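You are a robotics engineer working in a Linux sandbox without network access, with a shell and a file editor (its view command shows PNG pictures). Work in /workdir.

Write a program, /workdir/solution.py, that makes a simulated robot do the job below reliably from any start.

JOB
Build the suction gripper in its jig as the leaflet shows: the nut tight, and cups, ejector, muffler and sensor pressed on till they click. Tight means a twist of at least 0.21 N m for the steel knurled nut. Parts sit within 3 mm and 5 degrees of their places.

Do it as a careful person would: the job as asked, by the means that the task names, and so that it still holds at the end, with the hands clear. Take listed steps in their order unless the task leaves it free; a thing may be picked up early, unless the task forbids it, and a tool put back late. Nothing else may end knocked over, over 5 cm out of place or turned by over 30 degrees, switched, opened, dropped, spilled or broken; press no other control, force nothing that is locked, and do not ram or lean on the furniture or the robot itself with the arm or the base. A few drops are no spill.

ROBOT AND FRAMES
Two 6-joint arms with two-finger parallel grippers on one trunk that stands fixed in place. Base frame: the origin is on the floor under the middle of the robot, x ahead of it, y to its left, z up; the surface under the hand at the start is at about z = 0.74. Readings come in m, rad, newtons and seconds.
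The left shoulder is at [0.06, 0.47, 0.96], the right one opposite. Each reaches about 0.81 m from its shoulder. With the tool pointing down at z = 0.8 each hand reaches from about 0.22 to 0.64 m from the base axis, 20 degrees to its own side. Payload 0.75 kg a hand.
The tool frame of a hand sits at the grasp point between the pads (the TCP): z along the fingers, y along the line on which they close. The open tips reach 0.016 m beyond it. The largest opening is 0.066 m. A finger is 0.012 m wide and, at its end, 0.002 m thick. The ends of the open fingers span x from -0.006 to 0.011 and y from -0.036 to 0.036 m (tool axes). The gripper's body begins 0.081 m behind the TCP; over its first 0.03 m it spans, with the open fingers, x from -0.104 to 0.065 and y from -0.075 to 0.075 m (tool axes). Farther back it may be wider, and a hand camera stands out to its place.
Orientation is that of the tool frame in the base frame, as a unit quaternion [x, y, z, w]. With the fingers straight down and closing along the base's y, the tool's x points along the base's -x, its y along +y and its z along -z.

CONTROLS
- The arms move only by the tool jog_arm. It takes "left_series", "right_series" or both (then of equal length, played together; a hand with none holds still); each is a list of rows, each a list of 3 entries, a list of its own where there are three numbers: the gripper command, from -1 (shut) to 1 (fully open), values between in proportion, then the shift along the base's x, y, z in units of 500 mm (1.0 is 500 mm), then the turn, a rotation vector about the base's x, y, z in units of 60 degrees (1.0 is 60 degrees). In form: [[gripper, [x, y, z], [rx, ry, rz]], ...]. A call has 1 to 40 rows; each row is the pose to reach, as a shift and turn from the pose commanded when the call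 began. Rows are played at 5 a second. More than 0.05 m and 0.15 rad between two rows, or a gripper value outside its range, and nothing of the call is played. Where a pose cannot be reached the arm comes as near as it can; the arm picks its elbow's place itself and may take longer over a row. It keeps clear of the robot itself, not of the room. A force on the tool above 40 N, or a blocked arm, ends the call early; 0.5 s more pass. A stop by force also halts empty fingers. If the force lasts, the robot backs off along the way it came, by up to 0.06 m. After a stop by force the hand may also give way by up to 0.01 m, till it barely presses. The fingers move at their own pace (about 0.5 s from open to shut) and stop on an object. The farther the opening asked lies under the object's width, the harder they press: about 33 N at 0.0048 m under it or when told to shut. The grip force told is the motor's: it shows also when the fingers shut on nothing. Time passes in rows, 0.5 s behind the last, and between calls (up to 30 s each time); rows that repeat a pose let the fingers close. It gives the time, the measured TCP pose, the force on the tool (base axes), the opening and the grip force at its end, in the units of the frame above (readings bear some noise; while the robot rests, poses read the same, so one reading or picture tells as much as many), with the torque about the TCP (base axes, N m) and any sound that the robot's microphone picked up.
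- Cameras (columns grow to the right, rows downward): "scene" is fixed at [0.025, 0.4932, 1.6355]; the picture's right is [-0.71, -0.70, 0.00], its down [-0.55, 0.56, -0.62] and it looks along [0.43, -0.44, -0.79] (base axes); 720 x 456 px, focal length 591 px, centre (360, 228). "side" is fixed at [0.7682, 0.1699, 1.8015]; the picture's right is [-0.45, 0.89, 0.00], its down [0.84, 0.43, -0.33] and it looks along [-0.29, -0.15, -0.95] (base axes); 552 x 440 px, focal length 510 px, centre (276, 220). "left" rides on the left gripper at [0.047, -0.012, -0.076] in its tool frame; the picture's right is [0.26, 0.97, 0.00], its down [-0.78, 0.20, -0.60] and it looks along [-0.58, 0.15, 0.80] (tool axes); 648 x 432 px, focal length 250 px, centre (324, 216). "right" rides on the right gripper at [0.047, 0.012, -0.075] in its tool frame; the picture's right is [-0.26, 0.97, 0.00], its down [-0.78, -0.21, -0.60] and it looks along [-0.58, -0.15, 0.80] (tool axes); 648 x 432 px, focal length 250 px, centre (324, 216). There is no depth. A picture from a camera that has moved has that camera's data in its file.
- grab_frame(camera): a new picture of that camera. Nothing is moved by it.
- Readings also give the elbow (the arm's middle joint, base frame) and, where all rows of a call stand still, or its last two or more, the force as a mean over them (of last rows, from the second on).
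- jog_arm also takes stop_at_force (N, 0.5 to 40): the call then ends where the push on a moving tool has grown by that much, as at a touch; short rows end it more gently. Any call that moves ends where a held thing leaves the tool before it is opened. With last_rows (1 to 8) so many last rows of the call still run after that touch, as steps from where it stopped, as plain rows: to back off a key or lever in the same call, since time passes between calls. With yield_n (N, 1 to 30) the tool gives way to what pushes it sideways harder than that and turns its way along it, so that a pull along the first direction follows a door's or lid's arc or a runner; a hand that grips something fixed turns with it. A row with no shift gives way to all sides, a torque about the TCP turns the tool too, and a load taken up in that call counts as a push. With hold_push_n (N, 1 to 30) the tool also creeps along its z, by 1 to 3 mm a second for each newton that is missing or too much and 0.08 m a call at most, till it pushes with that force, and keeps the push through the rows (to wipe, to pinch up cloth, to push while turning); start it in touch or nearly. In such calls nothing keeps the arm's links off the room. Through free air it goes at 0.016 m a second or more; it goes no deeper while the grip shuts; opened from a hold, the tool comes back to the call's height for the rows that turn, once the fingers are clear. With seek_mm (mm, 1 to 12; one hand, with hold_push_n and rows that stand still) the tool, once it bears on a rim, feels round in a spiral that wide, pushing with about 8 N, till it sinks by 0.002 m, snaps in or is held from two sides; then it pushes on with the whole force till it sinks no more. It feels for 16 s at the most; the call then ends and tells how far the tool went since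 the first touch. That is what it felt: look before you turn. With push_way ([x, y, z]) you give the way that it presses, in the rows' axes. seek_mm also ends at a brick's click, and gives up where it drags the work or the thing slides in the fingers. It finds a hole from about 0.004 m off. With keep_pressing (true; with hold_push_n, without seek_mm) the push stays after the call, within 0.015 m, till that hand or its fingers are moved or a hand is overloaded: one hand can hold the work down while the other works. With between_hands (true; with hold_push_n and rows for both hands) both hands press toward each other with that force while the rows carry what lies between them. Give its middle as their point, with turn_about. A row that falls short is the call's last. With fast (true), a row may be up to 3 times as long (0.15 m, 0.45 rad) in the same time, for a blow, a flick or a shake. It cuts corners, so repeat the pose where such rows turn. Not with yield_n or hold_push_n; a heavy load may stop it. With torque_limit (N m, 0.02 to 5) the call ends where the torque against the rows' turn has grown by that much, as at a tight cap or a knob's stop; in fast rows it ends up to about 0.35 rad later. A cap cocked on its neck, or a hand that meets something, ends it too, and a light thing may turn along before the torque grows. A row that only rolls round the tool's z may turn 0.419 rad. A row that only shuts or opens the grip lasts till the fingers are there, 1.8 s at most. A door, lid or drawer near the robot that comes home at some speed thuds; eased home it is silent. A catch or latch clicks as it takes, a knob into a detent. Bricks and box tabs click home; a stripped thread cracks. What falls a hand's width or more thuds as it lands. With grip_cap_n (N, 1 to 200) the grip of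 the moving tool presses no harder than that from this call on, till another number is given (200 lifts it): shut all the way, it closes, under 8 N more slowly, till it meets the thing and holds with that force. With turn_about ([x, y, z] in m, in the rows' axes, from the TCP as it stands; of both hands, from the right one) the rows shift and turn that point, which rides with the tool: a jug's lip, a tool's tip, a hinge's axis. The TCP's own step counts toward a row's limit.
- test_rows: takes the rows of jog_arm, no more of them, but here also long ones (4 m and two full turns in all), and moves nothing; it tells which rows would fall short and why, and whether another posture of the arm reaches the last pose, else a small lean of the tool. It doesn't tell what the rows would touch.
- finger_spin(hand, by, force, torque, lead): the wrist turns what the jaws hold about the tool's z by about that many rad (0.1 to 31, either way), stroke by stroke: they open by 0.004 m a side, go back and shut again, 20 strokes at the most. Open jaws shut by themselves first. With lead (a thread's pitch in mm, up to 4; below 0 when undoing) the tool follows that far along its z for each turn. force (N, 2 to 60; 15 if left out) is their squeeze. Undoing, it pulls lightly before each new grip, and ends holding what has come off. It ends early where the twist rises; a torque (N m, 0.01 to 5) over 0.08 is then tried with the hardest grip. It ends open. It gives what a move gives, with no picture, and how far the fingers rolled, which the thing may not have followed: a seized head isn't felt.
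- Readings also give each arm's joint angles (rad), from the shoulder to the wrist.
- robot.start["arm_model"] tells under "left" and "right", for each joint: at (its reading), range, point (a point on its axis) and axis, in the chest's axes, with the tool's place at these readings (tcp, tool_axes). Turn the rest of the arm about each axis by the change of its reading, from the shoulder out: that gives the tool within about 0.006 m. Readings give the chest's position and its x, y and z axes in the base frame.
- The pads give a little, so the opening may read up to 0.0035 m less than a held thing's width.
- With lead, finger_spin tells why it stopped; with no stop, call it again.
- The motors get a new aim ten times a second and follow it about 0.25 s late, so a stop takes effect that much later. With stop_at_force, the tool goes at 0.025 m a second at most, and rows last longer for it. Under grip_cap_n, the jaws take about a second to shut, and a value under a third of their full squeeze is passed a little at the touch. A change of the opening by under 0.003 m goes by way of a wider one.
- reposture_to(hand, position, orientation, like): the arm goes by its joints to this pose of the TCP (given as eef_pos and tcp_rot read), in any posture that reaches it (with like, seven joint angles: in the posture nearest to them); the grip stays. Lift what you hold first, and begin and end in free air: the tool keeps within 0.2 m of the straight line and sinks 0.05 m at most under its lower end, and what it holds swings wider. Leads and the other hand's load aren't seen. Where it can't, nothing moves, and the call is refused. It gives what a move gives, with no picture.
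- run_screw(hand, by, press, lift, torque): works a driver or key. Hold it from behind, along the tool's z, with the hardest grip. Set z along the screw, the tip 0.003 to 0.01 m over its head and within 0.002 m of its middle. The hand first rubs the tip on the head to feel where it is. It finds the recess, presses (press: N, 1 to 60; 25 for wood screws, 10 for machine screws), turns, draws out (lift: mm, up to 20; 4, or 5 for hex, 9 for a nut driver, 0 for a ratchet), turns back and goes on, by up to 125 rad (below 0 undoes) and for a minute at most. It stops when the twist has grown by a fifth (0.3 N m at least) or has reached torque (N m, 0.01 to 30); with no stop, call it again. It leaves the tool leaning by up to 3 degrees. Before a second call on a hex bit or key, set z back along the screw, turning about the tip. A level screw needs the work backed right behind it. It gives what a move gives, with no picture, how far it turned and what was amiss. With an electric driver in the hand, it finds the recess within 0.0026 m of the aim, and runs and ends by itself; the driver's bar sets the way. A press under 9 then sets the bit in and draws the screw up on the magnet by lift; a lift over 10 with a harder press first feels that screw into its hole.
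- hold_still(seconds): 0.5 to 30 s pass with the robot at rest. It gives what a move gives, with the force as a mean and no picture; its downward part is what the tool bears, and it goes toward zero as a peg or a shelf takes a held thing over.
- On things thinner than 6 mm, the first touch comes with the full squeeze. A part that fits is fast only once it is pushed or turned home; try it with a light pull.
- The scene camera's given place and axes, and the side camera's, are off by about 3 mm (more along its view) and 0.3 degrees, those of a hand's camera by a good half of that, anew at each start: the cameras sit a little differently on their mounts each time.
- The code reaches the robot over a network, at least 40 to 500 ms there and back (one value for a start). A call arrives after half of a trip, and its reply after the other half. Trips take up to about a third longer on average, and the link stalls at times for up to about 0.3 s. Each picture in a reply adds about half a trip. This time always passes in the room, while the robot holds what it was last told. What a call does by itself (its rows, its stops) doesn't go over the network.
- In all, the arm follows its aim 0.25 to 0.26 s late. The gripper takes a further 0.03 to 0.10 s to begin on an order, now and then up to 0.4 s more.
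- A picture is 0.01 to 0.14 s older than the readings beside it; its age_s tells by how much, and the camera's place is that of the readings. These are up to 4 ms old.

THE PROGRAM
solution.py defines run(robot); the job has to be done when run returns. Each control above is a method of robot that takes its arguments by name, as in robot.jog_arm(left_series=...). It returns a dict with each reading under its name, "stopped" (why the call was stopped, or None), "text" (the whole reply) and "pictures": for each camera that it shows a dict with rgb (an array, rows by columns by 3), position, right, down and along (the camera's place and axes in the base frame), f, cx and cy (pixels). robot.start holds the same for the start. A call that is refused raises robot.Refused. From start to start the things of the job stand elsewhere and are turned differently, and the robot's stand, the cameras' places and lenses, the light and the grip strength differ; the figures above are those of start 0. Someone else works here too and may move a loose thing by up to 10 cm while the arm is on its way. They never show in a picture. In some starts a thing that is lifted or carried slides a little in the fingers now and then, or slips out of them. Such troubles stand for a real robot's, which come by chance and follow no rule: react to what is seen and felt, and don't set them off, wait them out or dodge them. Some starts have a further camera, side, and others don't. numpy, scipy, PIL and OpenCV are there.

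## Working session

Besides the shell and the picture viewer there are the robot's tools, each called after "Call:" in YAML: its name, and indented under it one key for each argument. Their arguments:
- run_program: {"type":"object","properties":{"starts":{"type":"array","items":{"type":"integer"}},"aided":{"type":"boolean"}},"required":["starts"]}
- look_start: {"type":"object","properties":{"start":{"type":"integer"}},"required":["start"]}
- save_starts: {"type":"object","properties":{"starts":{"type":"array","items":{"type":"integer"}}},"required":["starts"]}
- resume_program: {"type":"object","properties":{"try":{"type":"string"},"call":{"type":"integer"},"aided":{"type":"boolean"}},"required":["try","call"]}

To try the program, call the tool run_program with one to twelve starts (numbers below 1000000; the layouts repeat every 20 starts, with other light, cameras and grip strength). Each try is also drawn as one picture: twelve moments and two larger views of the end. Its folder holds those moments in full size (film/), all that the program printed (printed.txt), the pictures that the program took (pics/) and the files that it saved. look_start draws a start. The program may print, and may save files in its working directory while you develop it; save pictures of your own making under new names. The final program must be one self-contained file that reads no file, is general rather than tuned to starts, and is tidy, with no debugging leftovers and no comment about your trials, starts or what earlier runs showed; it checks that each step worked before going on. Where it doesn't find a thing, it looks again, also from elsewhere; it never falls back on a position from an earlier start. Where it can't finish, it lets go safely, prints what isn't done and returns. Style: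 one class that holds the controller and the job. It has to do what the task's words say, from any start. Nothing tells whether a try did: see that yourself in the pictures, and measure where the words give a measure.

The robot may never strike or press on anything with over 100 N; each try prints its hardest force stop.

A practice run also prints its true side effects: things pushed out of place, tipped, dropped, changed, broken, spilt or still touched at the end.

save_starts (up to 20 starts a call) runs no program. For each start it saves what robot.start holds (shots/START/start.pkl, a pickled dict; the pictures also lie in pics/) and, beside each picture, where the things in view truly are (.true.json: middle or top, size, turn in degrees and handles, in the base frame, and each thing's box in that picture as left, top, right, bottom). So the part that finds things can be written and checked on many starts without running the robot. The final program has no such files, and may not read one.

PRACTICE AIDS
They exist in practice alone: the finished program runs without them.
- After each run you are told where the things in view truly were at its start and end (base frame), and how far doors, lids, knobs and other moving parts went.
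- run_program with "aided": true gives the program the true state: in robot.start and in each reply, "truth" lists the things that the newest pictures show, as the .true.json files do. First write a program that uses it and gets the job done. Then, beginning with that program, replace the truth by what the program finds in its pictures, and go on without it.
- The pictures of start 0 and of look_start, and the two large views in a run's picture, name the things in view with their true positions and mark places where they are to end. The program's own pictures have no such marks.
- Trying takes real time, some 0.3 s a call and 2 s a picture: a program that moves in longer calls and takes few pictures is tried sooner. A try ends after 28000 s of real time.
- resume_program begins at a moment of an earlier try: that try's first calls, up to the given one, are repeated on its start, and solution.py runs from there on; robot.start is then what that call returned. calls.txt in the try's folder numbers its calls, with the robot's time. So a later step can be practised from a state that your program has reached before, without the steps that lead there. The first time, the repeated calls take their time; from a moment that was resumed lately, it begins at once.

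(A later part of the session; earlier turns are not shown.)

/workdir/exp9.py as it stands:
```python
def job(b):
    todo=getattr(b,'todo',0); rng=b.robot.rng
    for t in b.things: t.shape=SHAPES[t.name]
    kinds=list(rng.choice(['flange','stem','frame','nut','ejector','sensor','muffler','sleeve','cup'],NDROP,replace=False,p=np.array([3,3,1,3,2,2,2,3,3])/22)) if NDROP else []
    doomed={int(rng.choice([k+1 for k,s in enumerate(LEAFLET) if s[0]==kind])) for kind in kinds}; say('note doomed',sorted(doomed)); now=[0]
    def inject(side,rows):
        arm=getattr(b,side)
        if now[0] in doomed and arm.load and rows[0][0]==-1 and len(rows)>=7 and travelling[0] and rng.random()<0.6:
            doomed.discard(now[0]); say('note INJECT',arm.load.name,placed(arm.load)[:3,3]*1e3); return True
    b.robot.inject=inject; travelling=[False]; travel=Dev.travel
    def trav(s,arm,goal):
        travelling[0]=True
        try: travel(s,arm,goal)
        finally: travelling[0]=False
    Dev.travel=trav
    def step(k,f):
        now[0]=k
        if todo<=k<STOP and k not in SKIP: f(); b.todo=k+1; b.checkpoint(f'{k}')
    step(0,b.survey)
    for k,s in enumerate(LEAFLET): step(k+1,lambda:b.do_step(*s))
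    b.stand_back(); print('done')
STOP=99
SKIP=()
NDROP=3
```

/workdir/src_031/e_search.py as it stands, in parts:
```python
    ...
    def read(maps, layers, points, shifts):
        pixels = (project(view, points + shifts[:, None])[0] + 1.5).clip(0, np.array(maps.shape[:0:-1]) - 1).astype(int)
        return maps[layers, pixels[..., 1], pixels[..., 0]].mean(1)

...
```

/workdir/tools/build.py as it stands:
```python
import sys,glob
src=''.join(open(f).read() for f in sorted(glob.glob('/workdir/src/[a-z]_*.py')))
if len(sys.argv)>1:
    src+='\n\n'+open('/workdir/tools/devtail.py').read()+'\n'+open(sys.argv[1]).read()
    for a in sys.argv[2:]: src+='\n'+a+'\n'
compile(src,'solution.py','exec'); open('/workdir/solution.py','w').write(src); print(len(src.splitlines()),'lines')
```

```bash
cd /workdir && python3 - <<'E'
s=open('exp9.py').read()
s=s.replace("p=np.array([3,3,1,3,2,2,2,3,3])/22","p=np.array(ODDS)/sum(ODDS)")+"ODDS=[9,3,1,4,3,3,2,3,3]\n"
open('exp9.py','w').write(s)
E
python3 tools/build.py exp9.py "WALL=4500" && rm -rf src_032 && cp -r src src_032
```

```text
2141 lines
```

Call:
run_program:
  starts: [100,103,105,104,106,108,110,111,115,117,118,119]
  aided: true

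```text
start 100: the program ran to its end; ended at 2287 s after 1044 calls; force stops 0; side effects: none; picture: runs/032_start100/film.png
truly, at the start (base frame, m): round tool flange middle [0.415, -0.173, 0.767], turned -69.0 degrees; orange gripper frame middle [0.606, -0.197, 0.761], turned -93.0 degrees; steel cup stem middle [0.594, 0.439, 0.779], turned -90.0 degrees; red spring sleeve middle [0.534, 0.439, 0.758], turned -90.0 degrees; steel cup stem middle [0.595, 0.384, 0.779], turned -90.0 degrees; red spring sleeve middle [0.535, 0.384, 0.758], turned -90.0 degrees; steel cup stem middle [0.595, 0.329, 0.779], turned -90.0 degrees; red spring sleeve middle [0.535, 0.329, 0.758], turned -90.0 degrees; steel cup stem middle [0.596, 0.274, 0.779], turned -90.0 degrees; red spring sleeve middle [0.536, 0.274, 0.758], turned -90.0 degrees; blue suction cup middle [0.474, 0.438, 0.764], turned -90.0 degrees; blue suction cup middle [0.475, 0.383, 0.764], turned -90.0 degrees; blue suction cup middle [0.475, 0.328, 0.764], turned -90.0 degrees; blue suction cup middle [0.476, 0.273, 0.764], turned -90.0 degrees; steel knurled nut middle [0.403, -0.247, 0.747], turned -90.0 degrees; black vacuum ejector middle [0.464, -0.295, 0.752], turned -112.0 degrees
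truly, at the end (base frame, m): round tool flange middle [0.535, 0.03, 0.777], turned 90.0 degrees; orange gripper frame middle [0.535, 0.03, 0.791], turned -90.0 degrees; steel cup stem middle [0.487, 0.12, 0.793], turned -135.0 degrees; red spring sleeve middle [0.487, 0.12, 0.802], turned -136.0 degrees; steel cup stem middle [0.583, 0.12, 0.793], turned -103.0 degrees; red spring sleeve middle [0.583, 0.12, 0.802], turned 90.0 degrees; steel cup stem middle [0.504, -0.06, 0.793], turned -148.0 degrees; red spring sleeve middle [0.504, -0.06, 0.802], turned -151.0 degrees; steel cup stem middle [0.566, -0.06, 0.793], turned -147.0 degrees; red spring sleeve middle [0.566, -0.06, 0.802], turned -133.0 degrees; blue suction cup middle [0.487, 0.12, 0.828], turned -135.0 degrees; blue suction cup middle [0.583, 0.12, 0.828], turned -105.0 degrees; blue suction cup middle [0.504, -0.06, 0.828], turned -151.0 degrees; blue suction cup middle [0.566, -0.06, 0.828], turned -134.0 degrees; steel knurled nut middle [0.535, 0.03, 0.799], turned -71.0 degrees; black vacuum ejector middle [0.529, 0.082, 0.805], turned -91.0 degrees
done
calls 1044

start 103: the program ran to its end; ended at 2179 s after 978 calls; force stops 0; side effects: none; picture: runs/032_start103/film.png
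truly, at the start (base frame, m): round tool flange middle [0.399, -0.139, 0.767], turned -58.0 degrees; orange gripper frame middle [0.63, -0.214, 0.761], turned -75.0 degrees; steel cup stem middle [0.53, 0.381, 0.779], turned -86.0 degrees; red spring sleeve middle [0.471, 0.378, 0.758], turned -86.0 degrees; steel cup stem middle [0.534, 0.327, 0.779], turned -86.0 degrees; red spring sleeve middle [0.474, 0.323, 0.758], turned -86.0 degrees; steel cup stem middle [0.538, 0.272, 0.779], turned -86.0 degrees; red spring sleeve middle [0.478, 0.268, 0.758], turned -86.0 degrees; steel cup stem middle [0.541, 0.217, 0.779], turned -86.0 degrees; red spring sleeve middle [0.481, 0.213, 0.758], turned -86.0 degrees; blue suction cup middle [0.411, 0.374, 0.764], turned -86.0 degrees; blue suction cup middle [0.414, 0.319, 0.764], turned -86.0 degrees; blue suction cup middle [0.418, 0.264, 0.764], turned -86.0 degrees; blue suction cup middle [0.421, 0.209, 0.764], turned -86.0 degrees; steel knurled nut middle [0.489, -0.233, 0.747], turned -94.0 degrees; black vacuum ejector middle [0.378, -0.301, 0.752], turned -67.0 degrees
truly, at the end (base frame, m): round tool flange middle [0.535, 0.03, 0.777], turned -91.0 degrees; orange gripper frame middle [0.535, 0.03, 0.791], turned -90.0 degrees; steel cup stem middle [0.487, 0.12, 0.793], turned -122.0 degrees; red spring sleeve middle [0.487, 0.12, 0.802], turned -119.0 degrees; steel cup stem middle [0.583, 0.12, 0.793], turned -104.0 degrees; red spring sleeve middle [0.583, 0.12, 0.802], turned -91.0 degrees; steel cup stem middle [0.504, -0.06, 0.793], turned -136.0 degrees; red spring sleeve middle [0.505, -0.06, 0.802], turned -134.0 degrees; steel cup stem middle [0.566, -0.06, 0.793], turned 34.0 degrees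; red spring sleeve middle [0.567, -0.059, 0.802], turned -135.0 degrees; blue suction cup middle [0.487, 0.12, 0.828], turned -120.0 degrees; blue suction cup middle [0.583, 0.12, 0.828], turned -89.0 degrees; blue suction cup middle [0.504, -0.06, 0.828], turned -134.0 degrees; blue suction cup middle [0.566, -0.06, 0.828], turned -122.0 degrees; steel knurled nut middle [0.535, 0.03, 0.799], turned 150.0 degrees; black vacuum ejector middle [0.529, 0.082, 0.805], turned -90.0 degrees
done
calls 978

start 105: the program ran to its end; ended at 2413 s after 968 calls; force stops 0; side effects: suction cup is still touched; picture: runs/032_start105/film.png
truly, at the start (base frame, m): round tool flange middle [0.374, -0.103, 0.767], turned -92.0 degrees; orange gripper frame middle [0.617, -0.193, 0.761], turned -89.0 degrees; steel cup stem middle [0.55, 0.368, 0.779], turned -96.0 degrees; red spring sleeve middle [0.49, 0.374, 0.758], turned -96.0 degrees; steel cup stem middle [0.545, 0.314, 0.779], turned -96.0 degrees; red spring sleeve middle [0.485, 0.32, 0.758], turned -96.0 degrees; steel cup stem middle [0.539, 0.259, 0.779], turned -96.0 degrees; red spring sleeve middle [0.479, 0.265, 0.758], turned -96.0 degrees; steel cup stem middle [0.534, 0.204, 0.779], turned -96.0 degrees; red spring sleeve middle [0.474, 0.21, 0.758], turned -96.0 degrees; blue suction cup middle [0.431, 0.38, 0.764], turned -96.0 degrees; blue suction cup middle [0.425, 0.326, 0.764], turned -96.0 degrees; blue suction cup middle [0.42, 0.271, 0.764], turned -96.0 degrees; blue suction cup middle [0.414, 0.216, 0.764], turned -96.0 degrees; steel knurled nut middle [0.501, -0.204, 0.747], turned -97.0 degrees; black vacuum ejector middle [0.457, -0.273, 0.752], turned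 -90.0 degrees
truly, at the end (base frame, m): round tool flange middle [0.535, 0.03, 0.777], turned -90.0 degrees; orange gripper frame middle [0.535, 0.03, 0.791], turned -90.0 degrees; steel cup stem middle [0.487, 0.12, 0.793], turned -123.0 degrees; red spring sleeve middle [0.487, 0.12, 0.802], turned -121.0 degrees; steel cup stem middle [0.583, 0.12, 0.793], turned -122.0 degrees; red spring sleeve middle [0.583, 0.12, 0.802], turned -121.0 degrees; steel cup stem middle [0.504, -0.06, 0.793], turned -134.0 degrees; red spring sleeve middle [0.504, -0.06, 0.802], turned -133.0 degrees; steel cup stem middle [0.566, -0.06, 0.793], turned -132.0 degrees; red spring sleeve middle [0.565, -0.06, 0.802], turned -121.0 degrees; blue suction cup middle [0.504, -0.06, 0.828], turned -132.0 degrees; blue suction cup middle [0.583, 0.12, 0.828], turned -121.0 degrees; blue suction cup middle [0.418, 0.094, 0.754], turned -177.0 degrees; blue suction cup middle [0.38, -0.008, 0.781], turned -104.0 degrees; steel knurled nut middle [0.535, 0.03, 0.799], turned 178.0 degrees; black vacuum ejector middle [0.529, 0.082, 0.805], turned -91.0 degrees
~~~~^^^^^^^^^^^^^^^^^
  File "solution.py", line 1991, in call
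    if time.time() - T0 > WALL: raise TimeoutError('wall')
                                ^^^^^^^^^^^^^^^^^^^^^^^^^^
TimeoutError: wall

calls 969

start 104: the program ran to its end; ended at 2126 s after 852 calls; force stops 0; side effects: none; picture: runs/032_start104/film.png
truly, at the start (base frame, m): round tool flange middle [0.451, -0.141, 0.767], turned -114.0 degrees; orange gripper frame middle [0.604, -0.195, 0.761], turned -94.0 degrees; steel cup stem middle [0.582, 0.397, 0.779], turned -117.0 degrees; red spring sleeve middle [0.529, 0.424, 0.758], turned -117.0 degrees; steel cup stem middle [0.558, 0.348, 0.779], turned -117.0 degrees; red spring sleeve middle [0.504, 0.375, 0.758], turned -117.0 degrees; steel cup stem middle [0.533, 0.299, 0.779], turned -117.0 degrees; red spring sleeve middle [0.479, 0.325, 0.758], turned -117.0 degrees; steel cup stem middle [0.508, 0.249, 0.779], turned -117.0 degrees; red spring sleeve middle [0.455, 0.276, 0.758], turned -117.0 degrees; blue suction cup middle [0.475, 0.451, 0.764], turned -117.0 degrees; blue suction cup middle [0.45, 0.402, 0.764], turned -117.0 degrees; blue suction cup middle [0.426, 0.352, 0.764], turned -117.0 degrees; blue suction cup middle [0.401, 0.303, 0.764], turned -117.0 degrees; steel knurled nut middle [0.388, -0.227, 0.747], turned -96.0 degrees; black vacuum ejector middle [0.483, -0.212, 0.752], turned -103.0 degrees
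truly, at the end (base frame, m): round tool flange middle [0.535, 0.03, 0.777], turned 179.0 degrees; orange gripper frame middle [0.534, 0.03, 0.791], turned -90.0 degrees; steel cup stem middle [0.487, 0.12, 0.793], turned -149.0 degrees; red spring sleeve middle [0.487, 0.12, 0.802], turned -151.0 degrees; steel cup stem middle [0.583, 0.12, 0.793], turned -135.0 degrees; red spring sleeve middle [0.582, 0.12, 0.802], turned -135.0 degrees; steel cup stem middle [0.504, -0.06, 0.793], turned -163.0 degrees; red spring sleeve middle [0.504, -0.06, 0.802], turned -170.0 degrees; steel cup stem middle [0.566, -0.06, 0.793], turned -168.0 degrees; red spring sleeve middle [0.566, -0.06, 0.802], turned -147.0 degrees; blue suction cup middle [0.487, 0.12, 0.828], turned -165.0 degrees; blue suction cup middle [0.583, 0.12, 0.828], turned -120.0 degrees; blue suction cup middle [0.504, -0.06, 0.828], turned -163.0 degrees; blue suction cup middle [0.566, -0.06, 0.828], turned -156.0 degrees; steel knurled nut middle [0.535, 0.03, 0.799], turned -90.0 degrees; black vacuum ejector middle [0.528, 0.082, 0.805], turned -91.0 degrees
done
calls 852

start 106: the program ran to its end; ended at 1991 s after 964 calls; force stops 0; side effects: none; picture: runs/032_start106/film.png
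truly, at the start (base frame, m): round tool flange middle [0.38, -0.101, 0.767], turned -61.0 degrees; orange gripper frame middle [0.615, -0.211, 0.761], turned -100.0 degrees; steel cup stem middle [0.592, 0.43, 0.779], turned -80.0 degrees; red spring sleeve middle [0.533, 0.42, 0.758], turned -80.0 degrees; steel cup stem middle [0.601, 0.376, 0.779], turned -80.0 degrees; red spring sleeve middle [0.542, 0.366, 0.758], turned -80.0 degrees; steel cup stem middle [0.611, 0.322, 0.779], turned -80.0 degrees; red spring sleeve middle [0.552, 0.312, 0.758], turned -80.0 degrees; steel cup stem middle [0.62, 0.268, 0.779], turned -80.0 degrees; red spring sleeve middle [0.561, 0.258, 0.758], turned -80.0 degrees; blue suction cup middle [0.474, 0.41, 0.764], turned -80.0 degrees; blue suction cup middle [0.483, 0.356, 0.764], turned -80.0 degrees; blue suction cup middle [0.492, 0.302, 0.764], turned -80.0 degrees; blue suction cup middle [0.502, 0.248, 0.764], turned -80.0 degrees; steel knurled nut middle [0.478, -0.178, 0.747], turned -104.0 degrees; black vacuum ejector middle [0.473, -0.259, 0.752], turned -104.0 degrees
truly, at the end (base frame, m): round tool flange middle [0.535, 0.03, 0.777], turned 0.0 degrees; orange gripper frame middle [0.535, 0.03, 0.791], turned -90.0 degrees; steel cup stem middle [0.487, 0.12, 0.793], turned -124.0 degrees; red spring sleeve middle [0.487, 0.12, 0.802], turned -115.0 degrees; steel cup stem middle [0.583, 0.12, 0.793], turned -109.0 degrees; red spring sleeve middle [0.583, 0.12, 0.802], turned -105.0 degrees; steel cup stem middle [0.504, -0.06, 0.793], turned -125.0 degrees; red spring sleeve middle [0.504, -0.06, 0.802], turned -136.0 degrees; steel cup stem middle [0.566, -0.06, 0.793], turned -137.0 degrees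; red spring sleeve middle [0.566, -0.06, 0.802], turned -101.0 degrees; blue suction cup middle [0.487, 0.12, 0.828], turned -120.0 degrees; blue suction cup middle [0.583, 0.12, 0.828], turned -90.0 degrees; blue suction cup middle [0.504, -0.06, 0.83], turned -135.0 degrees; blue suction cup middle [0.566, -0.06, 0.828], turned -135.0 degrees; steel knurled nut middle [0.535, 0.03, 0.799], turned 161.0 degrees; black vacuum ejector middle [0.528, 0.083, 0.804], turned -90.0 degrees
done
calls 964

start 108: the program ran to its end; ended at 2182 s after 909 calls; force stops 0; side effects: none; picture: runs/032_start108/film.png
truly, at the start (base frame, m): round tool flange middle [0.465, -0.146, 0.767], turned -97.0 degrees; orange gripper frame middle [0.631, -0.243, 0.761], turned -97.0 degrees; steel cup stem middle [0.468, 0.423, 0.779], turned -63.0 degrees; red spring sleeve middle [0.415, 0.395, 0.758], turned -63.0 degrees; steel cup stem middle [0.494, 0.374, 0.779], turned -63.0 degrees; red spring sleeve middle [0.441, 0.347, 0.758], turned -63.0 degrees; steel cup stem middle [0.519, 0.325, 0.779], turned -63.0 degrees; red spring sleeve middle [0.466, 0.298, 0.758], turned -63.0 degrees; steel cup stem middle [0.544, 0.277, 0.779], turned -63.0 degrees; red spring sleeve middle [0.491, 0.249, 0.758], turned -63.0 degrees; blue suction cup middle [0.362, 0.368, 0.764], turned -63.0 degrees; blue suction cup middle [0.387, 0.319, 0.764], turned -63.0 degrees; blue suction cup middle [0.413, 0.27, 0.764], turned -63.0 degrees; blue suction cup middle [0.438, 0.221, 0.764], turned -63.0 degrees; steel knurled nut middle [0.366, -0.171, 0.747], turned -57.0 degrees; black vacuum ejector middle [0.426, -0.274, 0.752], turned -76.0 degrees
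truly, at the end (base frame, m): round tool flange middle [0.535, 0.03, 0.777], turned 179.0 degrees; orange gripper frame middle [0.534, 0.031, 0.791], turned -90.0 degrees; steel cup stem middle [0.487, 0.121, 0.793], turned -104.0 degrees; red spring sleeve middle [0.487, 0.12, 0.802], turned -98.0 degrees; steel cup stem middle [0.583, 0.121, 0.793], turned -91.0 degrees; red spring sleeve middle [0.583, 0.121, 0.802], turned -75.0 degrees; steel cup stem middle [0.504, -0.06, 0.793], turned 78.0 degrees; red spring sleeve middle [0.503, -0.06, 0.802], turned -120.0 degrees; steel cup stem middle [0.566, -0.06, 0.793], turned -122.0 degrees; red spring sleeve middle [0.565, -0.06, 0.802], turned -103.0 degrees; blue suction cup middle [0.487, 0.121, 0.828], turned -91.0 degrees; blue suction cup middle [0.583, 0.121, 0.828], turned -77.0 degrees; blue suction cup middle [0.504, -0.06, 0.828], turned -106.0 degrees; blue suction cup middle [0.566, -0.06, 0.828], turned -106.0 degrees; steel knurled nut middle [0.535, 0.03, 0.799], turned -67.0 degrees; black vacuum ejector middle [0.528, 0.083, 0.804], turned -90.0 degrees
done
calls 909

start 110: the program ran to its end; ended at 2189 s after 920 calls; force stops 0; side effects: none; picture: runs/032_start110/film.png
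truly, at the start (base frame, m): round tool flange middle [0.381, -0.128, 0.767], turned -94.0 degrees; orange gripper frame middle [0.618, -0.174, 0.761], turned -81.0 degrees; steel cup stem middle [0.681, 0.43, 0.779], turned -89.0 degrees; red spring sleeve middle [0.621, 0.429, 0.758], turned -89.0 degrees; steel cup stem middle [0.682, 0.375, 0.779], turned -89.0 degrees; red spring sleeve middle [0.622, 0.374, 0.758], turned -89.0 degrees; steel cup stem middle [0.682, 0.32, 0.779], turned -89.0 degrees; red spring sleeve middle [0.622, 0.319, 0.758], turned -89.0 degrees; steel cup stem middle [0.683, 0.265, 0.779], turned -89.0 degrees; red spring sleeve middle [0.623, 0.264, 0.758], turned -89.0 degrees; blue suction cup middle [0.561, 0.428, 0.764], turned -89.0 degrees; blue suction cup middle [0.562, 0.373, 0.764], turned -89.0 degrees; blue suction cup middle [0.562, 0.318, 0.764], turned -89.0 degrees; blue suction cup middle [0.563, 0.263, 0.764], turned -89.0 degrees; steel knurled nut middle [0.389, -0.241, 0.747], turned -106.0 degrees; black vacuum ejector middle [0.475, -0.218, 0.752], turned -124.0 degrees
truly, at the end (base frame, m): round tool flange middle [0.535, 0.03, 0.777], turned -90.0 degrees; orange gripper frame middle [0.534, 0.03, 0.791], turned -90.0 degrees; steel cup stem middle [0.487, 0.12, 0.793], turned -134.0 degrees; red spring sleeve middle [0.486, 0.12, 0.802], turned -119.0 degrees; steel cup stem middle [0.583, 0.12, 0.793], turned -107.0 degrees; red spring sleeve middle [0.582, 0.12, 0.802], turned -102.0 degrees; steel cup stem middle [0.504, -0.06, 0.793], turned -135.0 degrees; red spring sleeve middle [0.504, -0.06, 0.802], turned -150.0 degrees; steel cup stem middle [0.566, -0.06, 0.793], turned -153.0 degrees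; red spring sleeve middle [0.566, -0.06, 0.802], turned -144.0 degrees; blue suction cup middle [0.487, 0.12, 0.828], turned -120.0 degrees; blue suction cup middle [0.583, 0.12, 0.828], turned -106.0 degrees; blue suction cup middle [0.504, -0.06, 0.828], turned -134.0 degrees; blue suction cup middle [0.566, -0.06, 0.828], turned -134.0 degrees; steel knurled nut middle [0.535, 0.03, 0.799], turned -23.0 degrees; black vacuum ejector middle [0.528, 0.082, 0.805], turned -89.0 degrees
done
calls 920

start 111: the program ran to its end; ended at 2051 s after 938 calls; force stops 0; side effects: none; picture: runs/032_start111/film.png
truly, at the start (base frame, m): round tool flange middle [0.363, -0.063, 0.767], turned -119.0 degrees; orange gripper frame middle [0.634, -0.198, 0.761], turned -87.0 degrees; steel cup stem middle [0.656, 0.424, 0.779], turned -82.0 degrees; red spring sleeve middle [0.597, 0.415, 0.758], turned -82.0 degrees; steel cup stem middle [0.664, 0.369, 0.779], turned -82.0 degrees; red spring sleeve middle [0.605, 0.361, 0.758], turned -82.0 degrees; steel cup stem middle [0.672, 0.315, 0.779], turned -82.0 degrees; red spring sleeve middle [0.613, 0.306, 0.758], turned -82.0 degrees; steel cup stem middle [0.68, 0.26, 0.779], turned -82.0 degrees; red spring sleeve middle [0.621, 0.252, 0.758], turned -82.0 degrees; blue suction cup middle [0.538, 0.406, 0.764], turned -82.0 degrees; blue suction cup middle [0.546, 0.352, 0.764], turned -82.0 degrees; blue suction cup middle [0.553, 0.298, 0.764], turned -82.0 degrees; blue suction cup middle [0.561, 0.243, 0.764], turned -82.0 degrees; steel knurled nut middle [0.456, -0.154, 0.747], turned -105.0 degrees; black vacuum ejector middle [0.474, -0.252, 0.752], turned -132.0 degrees
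truly, at the end (base frame, m): round tool flange middle [0.535, 0.03, 0.777], turned -91.0 degrees; orange gripper frame middle [0.534, 0.03, 0.791], turned -90.0 degrees; steel cup stem middle [0.487, 0.12, 0.793], turned -122.0 degrees; red spring sleeve middle [0.486, 0.12, 0.802], turned -119.0 degrees; steel cup stem middle [0.583, 0.12, 0.793], turned -103.0 degrees; red spring sleeve middle [0.583, 0.12, 0.802], turned -104.0 degrees; steel cup stem middle [0.504, -0.06, 0.793], turned -103.0 degrees; red spring sleeve middle [0.504, -0.06, 0.802], turned -135.0 degrees; steel cup stem middle [0.566, -0.06, 0.793], turned -134.0 degrees; red spring sleeve middle [0.566, -0.06, 0.802], turned -134.0 degrees; blue suction cup middle [0.487, 0.12, 0.828], turned -120.0 degrees; blue suction cup middle [0.583, 0.12, 0.828], turned -90.0 degrees; blue suction cup middle [0.504, -0.06, 0.828], turned -134.0 degrees; blue suction cup middle [0.566, -0.06, 0.828], turned -126.0 degrees; steel knurled nut middle [0.535, 0.03, 0.799], turned 141.0 degrees; black vacuum ejector middle [0.528, 0.083, 0.805], turned -91.0 degrees
done
calls 938

start 115: the program ran to its end; ended at 2387 s after 728 calls; force stops 0; side effects: none; picture: runs/032_start115/film.png
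truly, at the start (base frame, m): round tool flange middle [0.364, -0.115, 0.767], turned -57.0 degrees; orange gripper frame middle [0.62, -0.24, 0.761], turned -107.0 degrees; steel cup stem middle [0.644, 0.372, 0.779], turned -122.0 degrees; red spring sleeve middle [0.593, 0.404, 0.758], turned -122.0 degrees; steel cup stem middle [0.615, 0.325, 0.779], turned -122.0 degrees; red spring sleeve middle [0.564, 0.357, 0.758], turned -122.0 degrees; steel cup stem middle [0.586, 0.278, 0.779], turned -122.0 degrees; red spring sleeve middle [0.535, 0.31, 0.758], turned -122.0 degrees; steel cup stem middle [0.557, 0.232, 0.779], turned -122.0 degrees; red spring sleeve middle [0.506, 0.263, 0.758], turned -122.0 degrees; blue suction cup middle [0.542, 0.435, 0.764], turned -122.0 degrees; blue suction cup middle [0.513, 0.388, 0.764], turned -122.0 degrees; blue suction cup middle [0.484, 0.342, 0.764], turned -122.0 degrees; blue suction cup middle [0.455, 0.295, 0.764], turned -122.0 degrees; steel knurled nut middle [0.467, -0.224, 0.747], turned -64.0 degrees; black vacuum ejector middle [0.367, -0.226, 0.752], turned -66.0 degrees
truly, at the end (base frame, m): round tool flange middle [0.535, 0.03, 0.777], turned -1.0 degrees; orange gripper frame middle [0.536, 0.031, 0.791], turned -90.0 degrees; steel cup stem middle [0.487, 0.12, 0.793], turned -147.0 degrees; red spring sleeve middle [0.582, 0.391, 0.758], turned -135.0 degrees; steel cup stem middle [0.583, 0.12, 0.793], turned -136.0 degrees; red spring sleeve middle [0.543, 0.353, 0.758], turned -136.0 degrees; steel cup stem middle [0.504, -0.06, 0.793], turned 180.0 degrees; red spring sleeve middle [0.503, 0.314, 0.758], turned -135.0 degrees; steel cup stem middle [0.566, -0.06, 0.793], turned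 178.0 degrees; red spring sleeve middle [0.463, 0.276, 0.758], turned -138.0 degrees; blue suction cup middle [0.541, 0.435, 0.764], turned -137.0 degrees; blue suction cup middle [0.501, 0.397, 0.764], turned -136.0 degrees; blue suction cup middle [0.454, 0.34, 0.762], turned 175.0 degrees; blue suction cup middle [0.364, 0.347, 0.756], turned 34.0 degrees; steel knurled nut middle [0.535, 0.03, 0.799], turned 19.0 degrees; black vacuum ejector middle [0.497, 0.09, 0.775], turned -90.0 degrees
^^^^^^^^^^^^^^^^^^^^^
  File "solution.py", line 1991, in call
    if time.time() - T0 > WALL: raise TimeoutError('wall')
                                ^^^^^^^^^^^^^^^^^^^^^^^^^^
TimeoutError: wall

calls 729

start 117: the program ran to its end; ended at 1910 s after 886 calls; force stops 0; side effects: none; picture: runs/032_start117/film.png
truly, at the start (base frame, m): round tool flange middle [0.394, -0.04, 0.767], turned -58.0 degrees; orange gripper frame middle [0.623, -0.233, 0.761], turned -86.0 degrees; steel cup stem middle [0.499, 0.445, 0.779], turned -65.0 degrees; red spring sleeve middle [0.445, 0.42, 0.758], turned -65.0 degrees; steel cup stem middle [0.522, 0.395, 0.779], turned -65.0 degrees; red spring sleeve middle [0.468, 0.37, 0.758], turned -65.0 degrees; steel cup stem middle [0.545, 0.345, 0.779], turned -65.0 degrees; red spring sleeve middle [0.491, 0.32, 0.758], turned -65.0 degrees; steel cup stem middle [0.568, 0.295, 0.779], turned -65.0 degrees; red spring sleeve middle [0.514, 0.27, 0.758], turned -65.0 degrees; blue suction cup middle [0.39, 0.395, 0.764], turned -65.0 degrees; blue suction cup middle [0.413, 0.345, 0.764], turned -65.0 degrees; blue suction cup middle [0.436, 0.295, 0.764], turned -65.0 degrees; blue suction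 cup middle [0.459, 0.245, 0.764], turned -65.0 degrees; steel knurled nut middle [0.511, -0.253, 0.747], turned -129.0 degrees; black vacuum ejector middle [0.441, -0.208, 0.752], turned -112.0 degrees
truly, at the end (base frame, m): round tool flange middle [0.535, 0.03, 0.777], turned -91.0 degrees; orange gripper frame middle [0.535, 0.03, 0.791], turned -90.0 degrees; steel cup stem middle [0.487, 0.12, 0.793], turned -103.0 degrees; red spring sleeve middle [0.487, 0.12, 0.802], turned -105.0 degrees; steel cup stem middle [0.583, 0.12, 0.793], turned -91.0 degrees; red spring sleeve middle [0.583, 0.12, 0.802], turned -90.0 degrees; steel cup stem middle [0.504, -0.06, 0.793], turned -134.0 degrees; red spring sleeve middle [0.504, -0.06, 0.802], turned -120.0 degrees; steel cup stem middle [0.566, -0.06, 0.793], turned -137.0 degrees; red spring sleeve middle [0.566, -0.06, 0.802], turned -119.0 degrees; blue suction cup middle [0.487, 0.12, 0.828], turned -104.0 degrees; blue suction cup middle [0.583, 0.12, 0.828], turned -105.0 degrees; blue suction cup middle [0.504, -0.06, 0.828], turned -120.0 degrees; blue suction cup middle [0.566, -0.06, 0.828], turned -104.0 degrees; steel knurled nut middle [0.535, 0.03, 0.799], turned 128.0 degrees; black vacuum ejector middle [0.528, 0.083, 0.805], turned -90.0 degrees
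done
calls 886

start 118: the program ran to its end; ended at 1920 s after 904 calls; force stops 0; side effects: none; picture: runs/032_start118/film.png
truly, at the start (base frame, m): round tool flange middle [0.496, -0.161, 0.767], turned -90.0 degrees; orange gripper frame middle [0.636, -0.181, 0.761], turned -91.0 degrees; steel cup stem middle [0.587, 0.46, 0.779], turned -75.0 degrees; red spring sleeve middle [0.529, 0.445, 0.758], turned -75.0 degrees; steel cup stem middle [0.601, 0.407, 0.779], turned -75.0 degrees; red spring sleeve middle [0.543, 0.391, 0.758], turned -75.0 degrees; steel cup stem middle [0.615, 0.354, 0.779], turned -75.0 degrees; red spring sleeve middle [0.557, 0.338, 0.758], turned -75.0 degrees; steel cup stem middle [0.63, 0.301, 0.779], turned -75.0 degrees; red spring sleeve middle [0.572, 0.285, 0.758], turned -75.0 degrees; blue suction cup middle [0.471, 0.429, 0.764], turned -75.0 degrees; blue suction cup middle [0.485, 0.376, 0.764], turned -75.0 degrees; blue suction cup middle [0.5, 0.323, 0.764], turned -75.0 degrees; blue suction cup middle [0.514, 0.27, 0.764], turned -75.0 degrees; steel knurled nut middle [0.399, -0.222, 0.747], turned -106.0 degrees; black vacuum ejector middle [0.473, -0.315, 0.752], turned -107.0 degrees
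truly, at the end (base frame, m): round tool flange middle [0.535, 0.03, 0.777], turned -90.0 degrees; orange gripper frame middle [0.535, 0.03, 0.791], turned -90.0 degrees; steel cup stem middle [0.487, 0.12, 0.793], turned -121.0 degrees; red spring sleeve middle [0.487, 0.12, 0.802], turned -119.0 degrees; steel cup stem middle [0.583, 0.12, 0.793], turned -101.0 degrees; red spring sleeve middle [0.583, 0.12, 0.802], turned -92.0 degrees; steel cup stem middle [0.504, -0.06, 0.793], turned -123.0 degrees; red spring sleeve middle [0.504, -0.06, 0.802], turned -135.0 degrees; steel cup stem middle [0.566, -0.06, 0.793], turned -138.0 degrees; red spring sleeve middle [0.566, -0.06, 0.802], turned -132.0 degrees; blue suction cup middle [0.487, 0.12, 0.828], turned -120.0 degrees; blue suction cup middle [0.583, 0.12, 0.828], turned -107.0 degrees; blue suction cup middle [0.504, -0.06, 0.828], turned -134.0 degrees; blue suction cup middle [0.566, -0.06, 0.828], turned -134.0 degrees; steel knurled nut middle [0.535, 0.03, 0.799], turned -14.0 degrees; black vacuum ejector middle [0.528, 0.083, 0.804], turned -90.0 degrees
done
calls 904

start 119: the program ran to its end; ended at 2474 s after 684 calls; force stops 0; side effects: flange nut on the floor; picture: runs/032_start119/film.png
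truly, at the start (base frame, m): round tool flange middle [0.47, -0.167, 0.767], turned -72.0 degrees; orange gripper frame middle [0.624, -0.195, 0.761], turned -74.0 degrees; steel cup stem middle [0.484, 0.4, 0.779], turned -76.0 degrees; red spring sleeve middle [0.426, 0.385, 0.758], turned -76.0 degrees; steel cup stem middle [0.498, 0.347, 0.779], turned -76.0 degrees; red spring sleeve middle [0.44, 0.332, 0.758], turned -76.0 degrees; steel cup stem middle [0.512, 0.293, 0.779], turned -76.0 degrees; red spring sleeve middle [0.453, 0.278, 0.758], turned -76.0 degrees; steel cup stem middle [0.525, 0.24, 0.779], turned -76.0 degrees; red spring sleeve middle [0.467, 0.225, 0.758], turned -76.0 degrees; blue suction cup middle [0.368, 0.37, 0.764], turned -76.0 degrees; blue suction cup middle [0.382, 0.317, 0.764], turned -76.0 degrees; blue suction cup middle [0.395, 0.264, 0.764], turned -76.0 degrees; blue suction cup middle [0.409, 0.21, 0.764], turned -76.0 degrees; steel knurled nut middle [0.382, -0.116, 0.747], turned -61.0 degrees; black vacuum ejector middle [0.365, -0.287, 0.752], turned -120.0 degrees
truly, at the end (base frame, m): round tool flange middle [0.535, 0.03, 0.777], turned 0.0 degrees; orange gripper frame middle [0.534, 0.03, 0.791], turned -90.0 degrees; steel cup stem middle [0.487, 0.12, 0.793], turned -106.0 degrees; red spring sleeve middle [0.426, 0.385, 0.758], turned -76.0 degrees; steel cup stem middle [0.583, 0.12, 0.793], turned -91.0 degrees; red spring sleeve middle [0.44, 0.331, 0.758], turned -76.0 degrees; steel cup stem middle [0.504, -0.06, 0.793], turned -135.0 degrees; red spring sleeve middle [0.453, 0.278, 0.758], turned -76.0 degrees; steel cup stem middle [0.566, -0.06, 0.793], turned -121.0 degrees; red spring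 sleeve middle [0.467, 0.225, 0.758], turned -76.0 degrees; blue suction cup middle [0.368, 0.37, 0.764], turned -76.0 degrees; blue suction cup middle [0.382, 0.317, 0.764], turned -76.0 degrees; blue suction cup middle [0.395, 0.263, 0.764], turned -76.0 degrees; blue suction cup middle [0.409, 0.21, 0.764], turned -76.0 degrees; steel knurled nut middle [-0.405, 0.641, 0.008], turned -137.0 degrees; black vacuum ejector middle [0.365, -0.287, 0.752], turned -120.0 degrees
^^^^^^^^^^^^^^^^^^^^^
  File "solution.py", line 1991, in call
    if time.time() - T0 > WALL: raise TimeoutError('wall')
                                ^^^^^^^^^^^^^^^^^^^^^^^^^^
TimeoutError: wall

calls 685
```

```bash
cd /workdir; cat tools/sm.sh; PAT='note (doomed|INJECT|find_again|pick|put_aside|shove|no route)|Error|note insert .* (False|tries [3-9])|note release .* False|REFUSED|^end' W=120 bash tools/sm.sh 032_start100 032_start103 032_start104 032_start106 032_start108 032_start110 032_start111 032_start117 032_start118 | cut -c1-125
```

```text
#!/bin/bash
# sm.sh run... : short summary
for r in "$@"; do echo "--- $r"; grep -E "${PAT:-bear|^route|checkpoint|#|match|NOT SEEN|Error|note}" /workdir/runs/$r/log.txt | sed -E 's/ +/ /g; s/\[ /[/g; s/ ?\]/]/g' | cut -c1-${W:-140} | tail -n +${FROM:-1}; done
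--- 032_start100
note doomed [1, 13, 16]
note pick flange False lean 0 call 41
note find_again flange call 41 LookupError: the flange was not where it should be true [475.28 -213.8 767.] yaw 23.0 til
note INJECT flange [472.85 -215.7 760.56]
note find_again flange call 62 LookupError: the flange slipped out of the fingers true [452.32 -154.78 767.] yaw 51.0 ti
note INJECT sleeve [535.15 389.58 773.5]
note find_again sleeve call 795 LookupError: the sleeve slipped out of the fingers true [574.55 182.13 749.] yaw 255.0 t
note pick sleeve True lean 90 call 816
note find_again sleeve call 826 NoneType: None true [360.53 140.28 749.] yaw 265.0 tilt 90 d [0.23 0.65 0.17]
note pick sleeve True lean 90 call 840
note find_again sleeve call 851 NoneType: None true [382.43 0.26 750.] yaw 151.0 tilt 0 d [0.6 0.88 -0.08]
note INJECT cup [378.34 2.87 830.34]
note find_again cup call 967 LookupError: the cup slipped out of the fingers true [376.43 3.27 756.] yaw -45.0 tilt 0 d 
end 1044 cpu 372
--- 032_start103
note doomed [1, 2, 8]
note INJECT flange [471.2 38.44 898.23]
note find_again flange call 52 LookupError: the flange slipped out of the fingers true [467.25 46.31 777.] yaw 33.0 tilt
note INJECT stem [381.46 -0.52 764.15]
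note find_again stem call 126 LookupError: the stem slipped out of the fingers true [423.58 -15.64 748.] yaw -19.0 tilt 
note pick stem True lean 89 call 144
note find_again stem call 155 NoneType: None true [381.22 0.45 747.] yaw -63.0 tilt 96 d [-0.11 -0.53 -1.62]
note pick stem True lean 92 call 172
note find_again stem call 183 NoneType: None true [363.24 -139.97 771.] yaw 154.0 tilt 0 d [0.76 -0.3 0.01]
note INJECT ejector [391.5 -304.52 765.05]
note find_again ejector call 574 LookupError: the ejector slipped out of the fingers true [390.65 -298.42 752.] yaw 22.0
end 978 cpu 349
--- 032_start104
note doomed [9, 11, 15]
note INJECT sensor [391.49 -268.66 762.2]
note find_again sensor call 507 LookupError: the sensor slipped out of the fingers 
note INJECT cup [414.06 314.84 773.16]
note find_again cup call 728 LookupError: the cup slipped out of the fingers true [421.17 96.43 756.] yaw -48.0 tilt 0 d
end 852 cpu 330
--- 032_start106
note doomed [7, 10, 11]
note INJECT muffler [556.97 -403.35 776.4]
note find_again muffler call 572 LookupError: the muffler slipped out of the fingers 
note pick muffler True lean 90 call 591
note find_again muffler call 599 NoneType: None 
note pick muffler True lean 90 call 616
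note find_again muffler call 626 NoneType: None 
note INJECT sleeve [561.19 256.45 843.28]
note find_again sleeve call 676 LookupError: the sleeve slipped out of the fingers true [540.77 206.76 750.] yaw 3.0 til
end 964 cpu 299
--- 032_start108
note doomed [3, 14, 15]
note INJECT stem [378.38 2.99 803.71]
note find_again stem call 142 LookupError: the stem slipped out of the fingers true [436.58 -35.39 751.] yaw -26.0 tilt 
note pick stem True lean 84 call 163
note find_again stem call 173 NoneType: None true [379.3 0.77 748.] yaw -74.0 tilt 90 d [0.9 0.1 -3.07]
note pick stem True lean 92 call 190
note find_again stem call 200 NoneType: None true [342.7 -78.52 771.] yaw 183.0 tilt 0 d [1.32 0.43 0.02]
note INJECT sleeve [423.06 396.54 772.41]
note find_again sleeve call 748 LookupError: the sleeve slipped out of the fingers true [485.07 287.7 758.] yaw 9.0 tilt
end 909 cpu 387
--- 032_start110
note doomed [1, 6, 11]
note no route flange cpu 0.3
note shove flange call 38
note find_again flange call 38 LookupError: no hand can get at the flange true [409.02 -138.4 767.] yaw -4.0 tilt 0 d [-
note INJECT flange [408.31 -138.3 761.84]
note find_again flange call 62 LookupError: the flange slipped out of the fingers true [378.82 -34.18 760.] yaw -3.0 til
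note pick flange True lean 127 call 90
note find_again flange call 100 NoneType: None true [386.6 -162.14 767.] yaw -46.0 tilt 0 d [22.71 -20.39 -5.53]
note pick ejector False lean 0 call 513
note find_again ejector call 513 LookupError: the ejector was not where it should be true [435.36 59.95 752.] yaw 259.0 
note INJECT sleeve [603.86 278.59 842.98]
note find_again sleeve call 630 LookupError: the sleeve slipped out of the fingers true [594.56 258.59 758.] yaw -2.0 ti
end 920 cpu 357
--- 032_start111
note doomed [1, 9, 15]
note INJECT flange [374.9 -77.69 763.9]
note find_again flange call 51 LookupError: the flange slipped out of the fingers true [370. 11.12 760.] yaw 9.0 tilt 12
note pick flange True lean 122 call 75
note find_again flange call 85 NoneType: None true [388.64 157.44 767.] yaw 18.0 tilt 0 d [25.78 14.84 -5.53]
note pick ejector False lean 0 call 502
note find_again ejector call 502 LookupError: the ejector was not where it should be true [505.34 -193.72 752.] yaw -54.
note INJECT sensor [401.74 -270.03 764.51]
note find_again sensor call 569 LookupError: the sensor slipped out of the fingers 
note INJECT cup [565.03 231.01 844.17]
note find_again cup call 813 LookupError: the cup slipped out of the fingers true [425.54 40.02 756.] yaw -22.0 tilt 1 d
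end 938 cpu 417
--- 032_start117
note doomed [1, 6, 8]
note INJECT flange [470.2 38.38 899.42]
note find_again flange call 60 LookupError: the flange slipped out of the fingers true [471.59 39.02 777.] yaw 26.0 tilt
note INJECT frame [620.03 -229.09 778.46]
note find_again frame call 251 LookupError: the frame slipped out of the fingers true [620.35 -228.96 761.] yaw 4.0 tilt
note INJECT ejector [441.68 -200.73 763.61]
note find_again ejector call 480 LookupError: the ejector slipped out of the fingers true [438.04 -141.36 752.] yaw -46.
end 886 cpu 305
--- 032_start118
note doomed [1, 7, 10]
note INJECT flange [494.64 -171.03 761.51]
note find_again flange call 51 LookupError: the flange slipped out of the fingers true [494.61 -167.69 767.] yaw 1.0 til
note INJECT nut [395.19 -227.46 763.77]
note find_again nut call 261 LookupError: the nut slipped out of the fingers true [397.72 -229.32 747.] yaw -17.0 tilt 0
note INJECT muffler [609.19 -348.51 822.12]
note find_again muffler call 560 LookupError: the muffler slipped out of the fingers 
note pick muffler False lean 90 call 572
note find_again muffler call 572 LookupError: the muffler was not where it should be 
note pick muffler True lean 90 call 590
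note find_again muffler call 600 NoneType: None 
end 904 cpu 314
```

```bash
cd /workdir && PAT='note |Error|REFUSED|^end|checkpoint lost' W=165 bash tools/sm.sh 032_start115 | grep -v "note release .* True\|twist" | sed -n '7,90p' | sed -E 's/LookupError: //; s/NoneType: None//; s/array//'
```

```text
note insert stem right True tries 1 end [-0.8 -0.2 0.9] lean 0.0 call 163
note insert stem left True tries 1 end [-0.4 0.1 -0.5] lean 0.5 call 187
note insert stem left True tries 1 end [-0.9 0.1 1.] lean 0.6 call 211
note insert frame right True tries 1 end [0.2 -0.2 -0.3] lean 0.3 call 241
note insert nut right True tries 1 end [-0.3 0.5 0.5] lean 0.5 call 265
note set_down ejector lean 0 ('seen', 0.91, ([-0. , -1. , 0. , 0. , -0. , 0.1])) true [379.95 2.88 752.] yaw -1.0 tilt 0 d [-0.56 0.78 -0.52] call 473
note INJECT ejector [383.95 1.96 806.18]
note find_again ejector call 485 the ejector slipped out of the fingers true [504.05 95.48 775.] yaw 0.0 tilt 80 d [-22.61 8.6 -78.23]
=== checkpoint lost 486 clock 1078.5 cpu 144 wall 1976
493 note identify ejector near [551.53 227.41 765.41] 0.65 (([550.41, 231.98, 745.67]), 89)
note found [550.41 231.98 745.67] lean 89 true [504.05 95.48 775.] yaw 0.0 tilt 80 d [-60.15 -135.02 29.16]
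note no route ejector cpu 0.9
note shove ejector call 493
note find_again ejector call 493 no hand can get at the ejector true [504.05 95.48 775.] yaw 0.0 tilt 80 d [-60.15 -135.02 29.16]
=== checkpoint lost 494 clock 1122.4 cpu 173 wall 2058
500 note identify ejector near [548.44 235.2 765.42] 0.66 (([550.33, 232.18, 745.56]), 88)
note found [550.33 232.18 745.56] lean 88 true [504.05 95.48 775.] yaw 0.0 tilt 80 d [-60.09 -135.34 29.14]
note no route ejector cpu 1.0
note shove ejector call 500
note find_again ejector call 500 no hand can get at the ejector true [504.05 95.48 775.] yaw 0.0 tilt 80 d [-60.09 -135.34 29.14]
=== checkpoint lost 501 clock 1160.4 cpu 197 wall 2127
507 note identify ejector near [548.58 235.17 765.42] 0.57 (([558.94, 227.66, 761.67]), 178)
note found [558.94 227.66 761.67] lean 178 true [504.05 95.48 775.] yaw 0.0 tilt 80 d [-58.43 -137.34 25.7]
note no route ejector cpu 1.0
note shove ejector call 507
note find_again ejector call 507 no hand can get at the ejector true [504.05 95.48 775.] yaw 0.0 tilt 80 d [-58.43 -137.34 25.7]
=== checkpoint lost 508 clock 1199.1 cpu 223 wall 2200
514 note identify ejector near [535.8 228.64 760.8] 0.59 (([546.22, 235.11, 750.75]), 86)
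note found [546.22 235.11 750.75] lean 86 true [504.05 95.48 775.] yaw 0.0 tilt 80 d [-55.97 -138.51 23.45]
note pick ejector False lean 86 call 526
note find_again ejector call 526 the ejector was not where it should be true [504.05 95.48 775.] yaw 0.0 tilt 80 d [-48.86 -140.5 22.87]
=== checkpoint lost 527 clock 1285.9 cpu 275 wall 2371
533 note identify ejector near [531.97 227.23 760.81] 0.57 (([555.55, 225.81, 762.91]), 178)
note found [555.55 225.81 762.91] lean 178 true [504.05 95.48 775.] yaw 0.0 tilt 80 d [-54.99 -135.22 24.58]
note no route ejector cpu 5.3
note shove ejector call 533
note find_again ejector call 533 no hand can get at the ejector true [504.05 95.48 775.] yaw 0.0 tilt 80 d [-54.99 -135.22 24.58]
=== checkpoint lost 534 clock 1332.1 cpu 307 wall 2497
540 note identify ejector near [533.55 226.2 760.8] 0.62 (([544.77, 231.87, 749.96]), 87)
note found [544.77 231.87 749.96] lean 87 true [504.05 95.48 775.] yaw 0.0 tilt 80 d [-54.51 -135.09 24.28]
note pick ejector False lean 87 call 551
note find_again ejector call 551 the ejector was not where it should be true [504.05 95.48 775.] yaw 0.0 tilt 80 d [-51.33 -134.28 24.67]
=== checkpoint lost 552 clock 1413.2 cpu 356 wall 2678
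558 note identify ejector near [520.48 229.7 760.8] 0.6 (([532.44, 235.12, 751.78]), 87)
note found [532.44 235.12 751.78] lean 87 true [504.05 95.48 775.] yaw 0.0 tilt 80 d [-42.11 -137.68 22.56]
note pick ejector False lean 87 call 569
note find_again ejector call 569 the ejector was not where it should be true [504.05 95.48 775.] yaw 0.0 tilt 80 d [-34.69 -140.25 22.13]
=== checkpoint lost 570 clock 1495.6 cpu 405 wall 2830
576 note identify ejector near [516.62 227.93 760.8] 0.55 (([529.81, 232.49, 751.84]), 87)
note found [529.81 232.49 751.84] lean 87 true [504.05 95.48 775.] yaw 0.0 tilt 80 d [-39.43 -134.78 22.51]
note pick ejector False lean 87 call 587
note find_again ejector call 587 the ejector was not where it should be true [504.05 95.48 775.] yaw 0.0 tilt 80 d [-33.9 -137.31 22.03]
=== checkpoint lost 588 clock 1583.5 cpu 459 wall 3011
594 note identify ejector near [510.68 219.46 760.8] 0.52 (([525.81, 212.28, 760.91]), 177)
600 note identify ejector near [419.08 302.37 760.81] 0.57 (([405.94, 312.04, 759.17]), 75)
note found [405.94 312.04 759.17] lean 75 true [504.05 95.48 775.] yaw 0.0 tilt 80 d [84.65 -213.74 13.98]
note pick ejector False lean 75 call 612
note find_again ejector call 612 the ejector was not where it should be true [504.05 95.48 775.] yaw 0.0 tilt 80 d [73.35 -207.4 13.83]
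=== checkpoint lost 613 clock 1695.3 cpu 523 wall 3231
620 note identify ejector near [516.17 244.48 761.56] 0.58 (([512.32, 248.11, 750.05]), 88)
note found [512.32 248.11 750.05] lean 88 true [504.05 95.48 775.] yaw 0.0 tilt 80 d [-21.57 -148.7 24.48]
note pick ejector False lean 88 call 634
note find_again ejector call 634 the ejector was not where it should be true [504.05 95.48 775.] yaw 0.0 tilt 80 d [-18.77 -148.4 23.88]
=== checkpoint lost 635 clock 1793.9 cpu 583 wall 3440
641 note identify ejector near [502.32 232.85 761.45] 0.57 (([508.45, 242.96, 747.77]), 88)
note found [508.45 242.96 747.77] lean 88 true [504.05 95.48 775.] yaw 0.0 tilt 80 d [-17.6 -143.23 26.87]
note pick ejector False lean 88 call 655
note find_again ejector call 655 the ejector was not where it should be true [504.05 95.48 775.] yaw 0.0 tilt 80 d [-18.55 -141.28 26.53]
=== checkpoint lost 656 clock 1891.5 cpu 643 wall 3655
662 note identify ejector near [500.62 234.08 760.8] 0.47 (([489.61, 215.57, 748.16]), 91)
668 note identify ejector near [489.9 241.16 776.59] 0.48 (([496.34, 227.27, 764.94]), 177)
674 note identify ejector near [615.14 368.01 765.54] 0.39 (([622.52, 358.26, 774.05]), 180)
680 note identify ejector near [433.47 357.57 751.8] 0.54 (([427.63, 376.37, 759.96]), 81)
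note found [427.63 376.37 759.96] lean 81 true [504.05 95.48 775.] yaw 0.0 tilt 80 d [71.95 -267.93 12.97]
note pick ejector False lean 81 call 682
note find_again ejector call 682 the ejector was not where it should be true [504.05 95.48 775.] yaw 0.0 tilt 80 d [71.95 -267.93 12.97]
=== checkpoint lost 683 clock 2078.8 cpu 781 wall 3990
689 note identify ejector near [515.57 452.36 761.56] 0.42 (([517.8 , 468.01, 760.67]), 90)
695 note identify ejector near [618.02 374.73 760.81] 0.38 (([621.64, 358.6 , 773.99]), 180)
701 note identify ejector near [501.51 231.33 760.8] 0.48 (([497.55, 225.03, 761.55]), 178)
707 note identify ejector near [438.06 362.06 751.8] 0.51 (([426.12, 376.66, 762.9]), 82)
note found [497.55 225.03 761.55] lean 178 true [504.05 95.48 775.] yaw 0.0 tilt 80 d [10.99 -133.44 25.97]
note no route ejector cpu 3.5
note shove ejector call 707
```

```bash
cd /workdir && PAT='note |Error|REFUSED|^end' W=150 bash tools/sm.sh 032_start105 | grep -v "note release .* True\|twist\|True tries [12] " | sed -E 's/LookupError: //; s/NoneType: None//; s/array//' | grep -v "set_down .* lean 0 ('seen" | head -70; grep -E "=== checkpoint [0-9]" runs/032_start105/log.txt | tail -8
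```

```text
--- 032_start105
note doomed [1, 8, 16]
note INJECT flange [468.58 37.67 898.55]
note find_again flange call 59 the flange slipped out of the fingers true [467.39 44.17 777.] yaw -26.0 tilt 0 d [-2.41 6.67 -152.73]
68 note identify flange near [467.54 43.32 781.59] 0.65 (([467.26, 43.2 , 750.02]), 0)
note found [467.26 43.2 750.02] lean 0 true [467.39 44.17 777.] yaw -26.0 tilt 0 d [0.17 0.98 -0.02]
note INJECT ejector [435.33 -275.21 776.98]
note find_again ejector call 474 the ejector slipped out of the fingers true [433.66 -129.61 752.] yaw 3.0 tilt 0 d [30.08 -81.78 -38.05]
482 note identify ejector near [433.79 -130.31 752.55] 0.9 (([439.29, -131.75, 739.95]), 0)
note found [439.29 -131.75 739.95] lean 0 true [433.66 -129.61 752.] yaw 3.0 tilt 0 d [0.39 1.89 -0.44]
note INJECT cup [438.96 271.02 773.56]
note find_again cup call 819 the cup slipped out of the fingers true [400.04 42.83 756.] yaw -35.0 tilt 0 d [25.56 39. -31.78]
827 note identify cup near [400.55 42.39 756.05] 0.66 (([400.55, 42.62, 740.21]), 0)
note found [400.55 42.62 740.21] lean 0 true [400.04 42.83 756.] yaw -35.0 tilt 0 d [-0.48 0.2 -0.21]
note pick cup False lean 0 call 830
note find_again cup call 830 the cup was not where it should be true [423.43 94.05 754.] yaw -87.0 tilt 83 d [22.9 51.42 -2.21]
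838 note identify cup near [424.64 93.22 754.28] 0.45 (([416.44, 79.43, 752.94]), 85)
846 note identify cup near [450.74 373.82 793.42] 0.84 (([462.22, 379.35, 753.51]), 8)
note found [462.22 379.35 753.51] lean 8 true [459.6 380.02 764.] yaw -6.0 tilt 0 d [-0.29 0.89 -5.34]
note pick cup False lean 0 call 917
note find_again cup call 917 the cup was not where it should be true [423.43 94.05 754.] yaw -87.0 tilt 83 d [-36.94 -285.77 -10.27]
932 note identify cup near [424.26 92.82 754.25] 0.48 (([416.63, 79.52, 752.94]), 85)
951 note identify cup near [533.05 -93.34 853.18] 0.84 (([557.2 , -73.19, 813.92]), 2)
note found [557.2 -73.19 813.92] lean 2 true [557.96 -71.85 828.] yaw -29.0 tilt 0 d [1.01 1.77 -1.92]
 s.seat = goal; part = arm.load; super().set_down(arm, goal); say('note set_down', part.name, 'lean', round(lean_of(goal) / DEG), s.last, s.true_of(pa
 if time.time() - T0 > WALL: raise TimeoutError('wall')
TimeoutError: wall
end 969 cpu 739
=== checkpoint 10 618 clock 1338.9 cpu 227 wall 2556
=== checkpoint 11 662 clock 1422.2 cpu 236 wall 2683
=== checkpoint 12 712 clock 1519.5 cpu 245 wall 2830
=== checkpoint 13 737 clock 1567.0 cpu 250 wall 2924
=== checkpoint 14 764 clock 1616.5 cpu 254 wall 3009
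=== checkpoint 15 806 clock 1696.2 cpu 264 wall 3151
=== checkpoint 16 891 clock 2010.0 cpu 428 wall 3762
=== checkpoint 17 915 clock 2055.3 cpu 434 wall 3829
```

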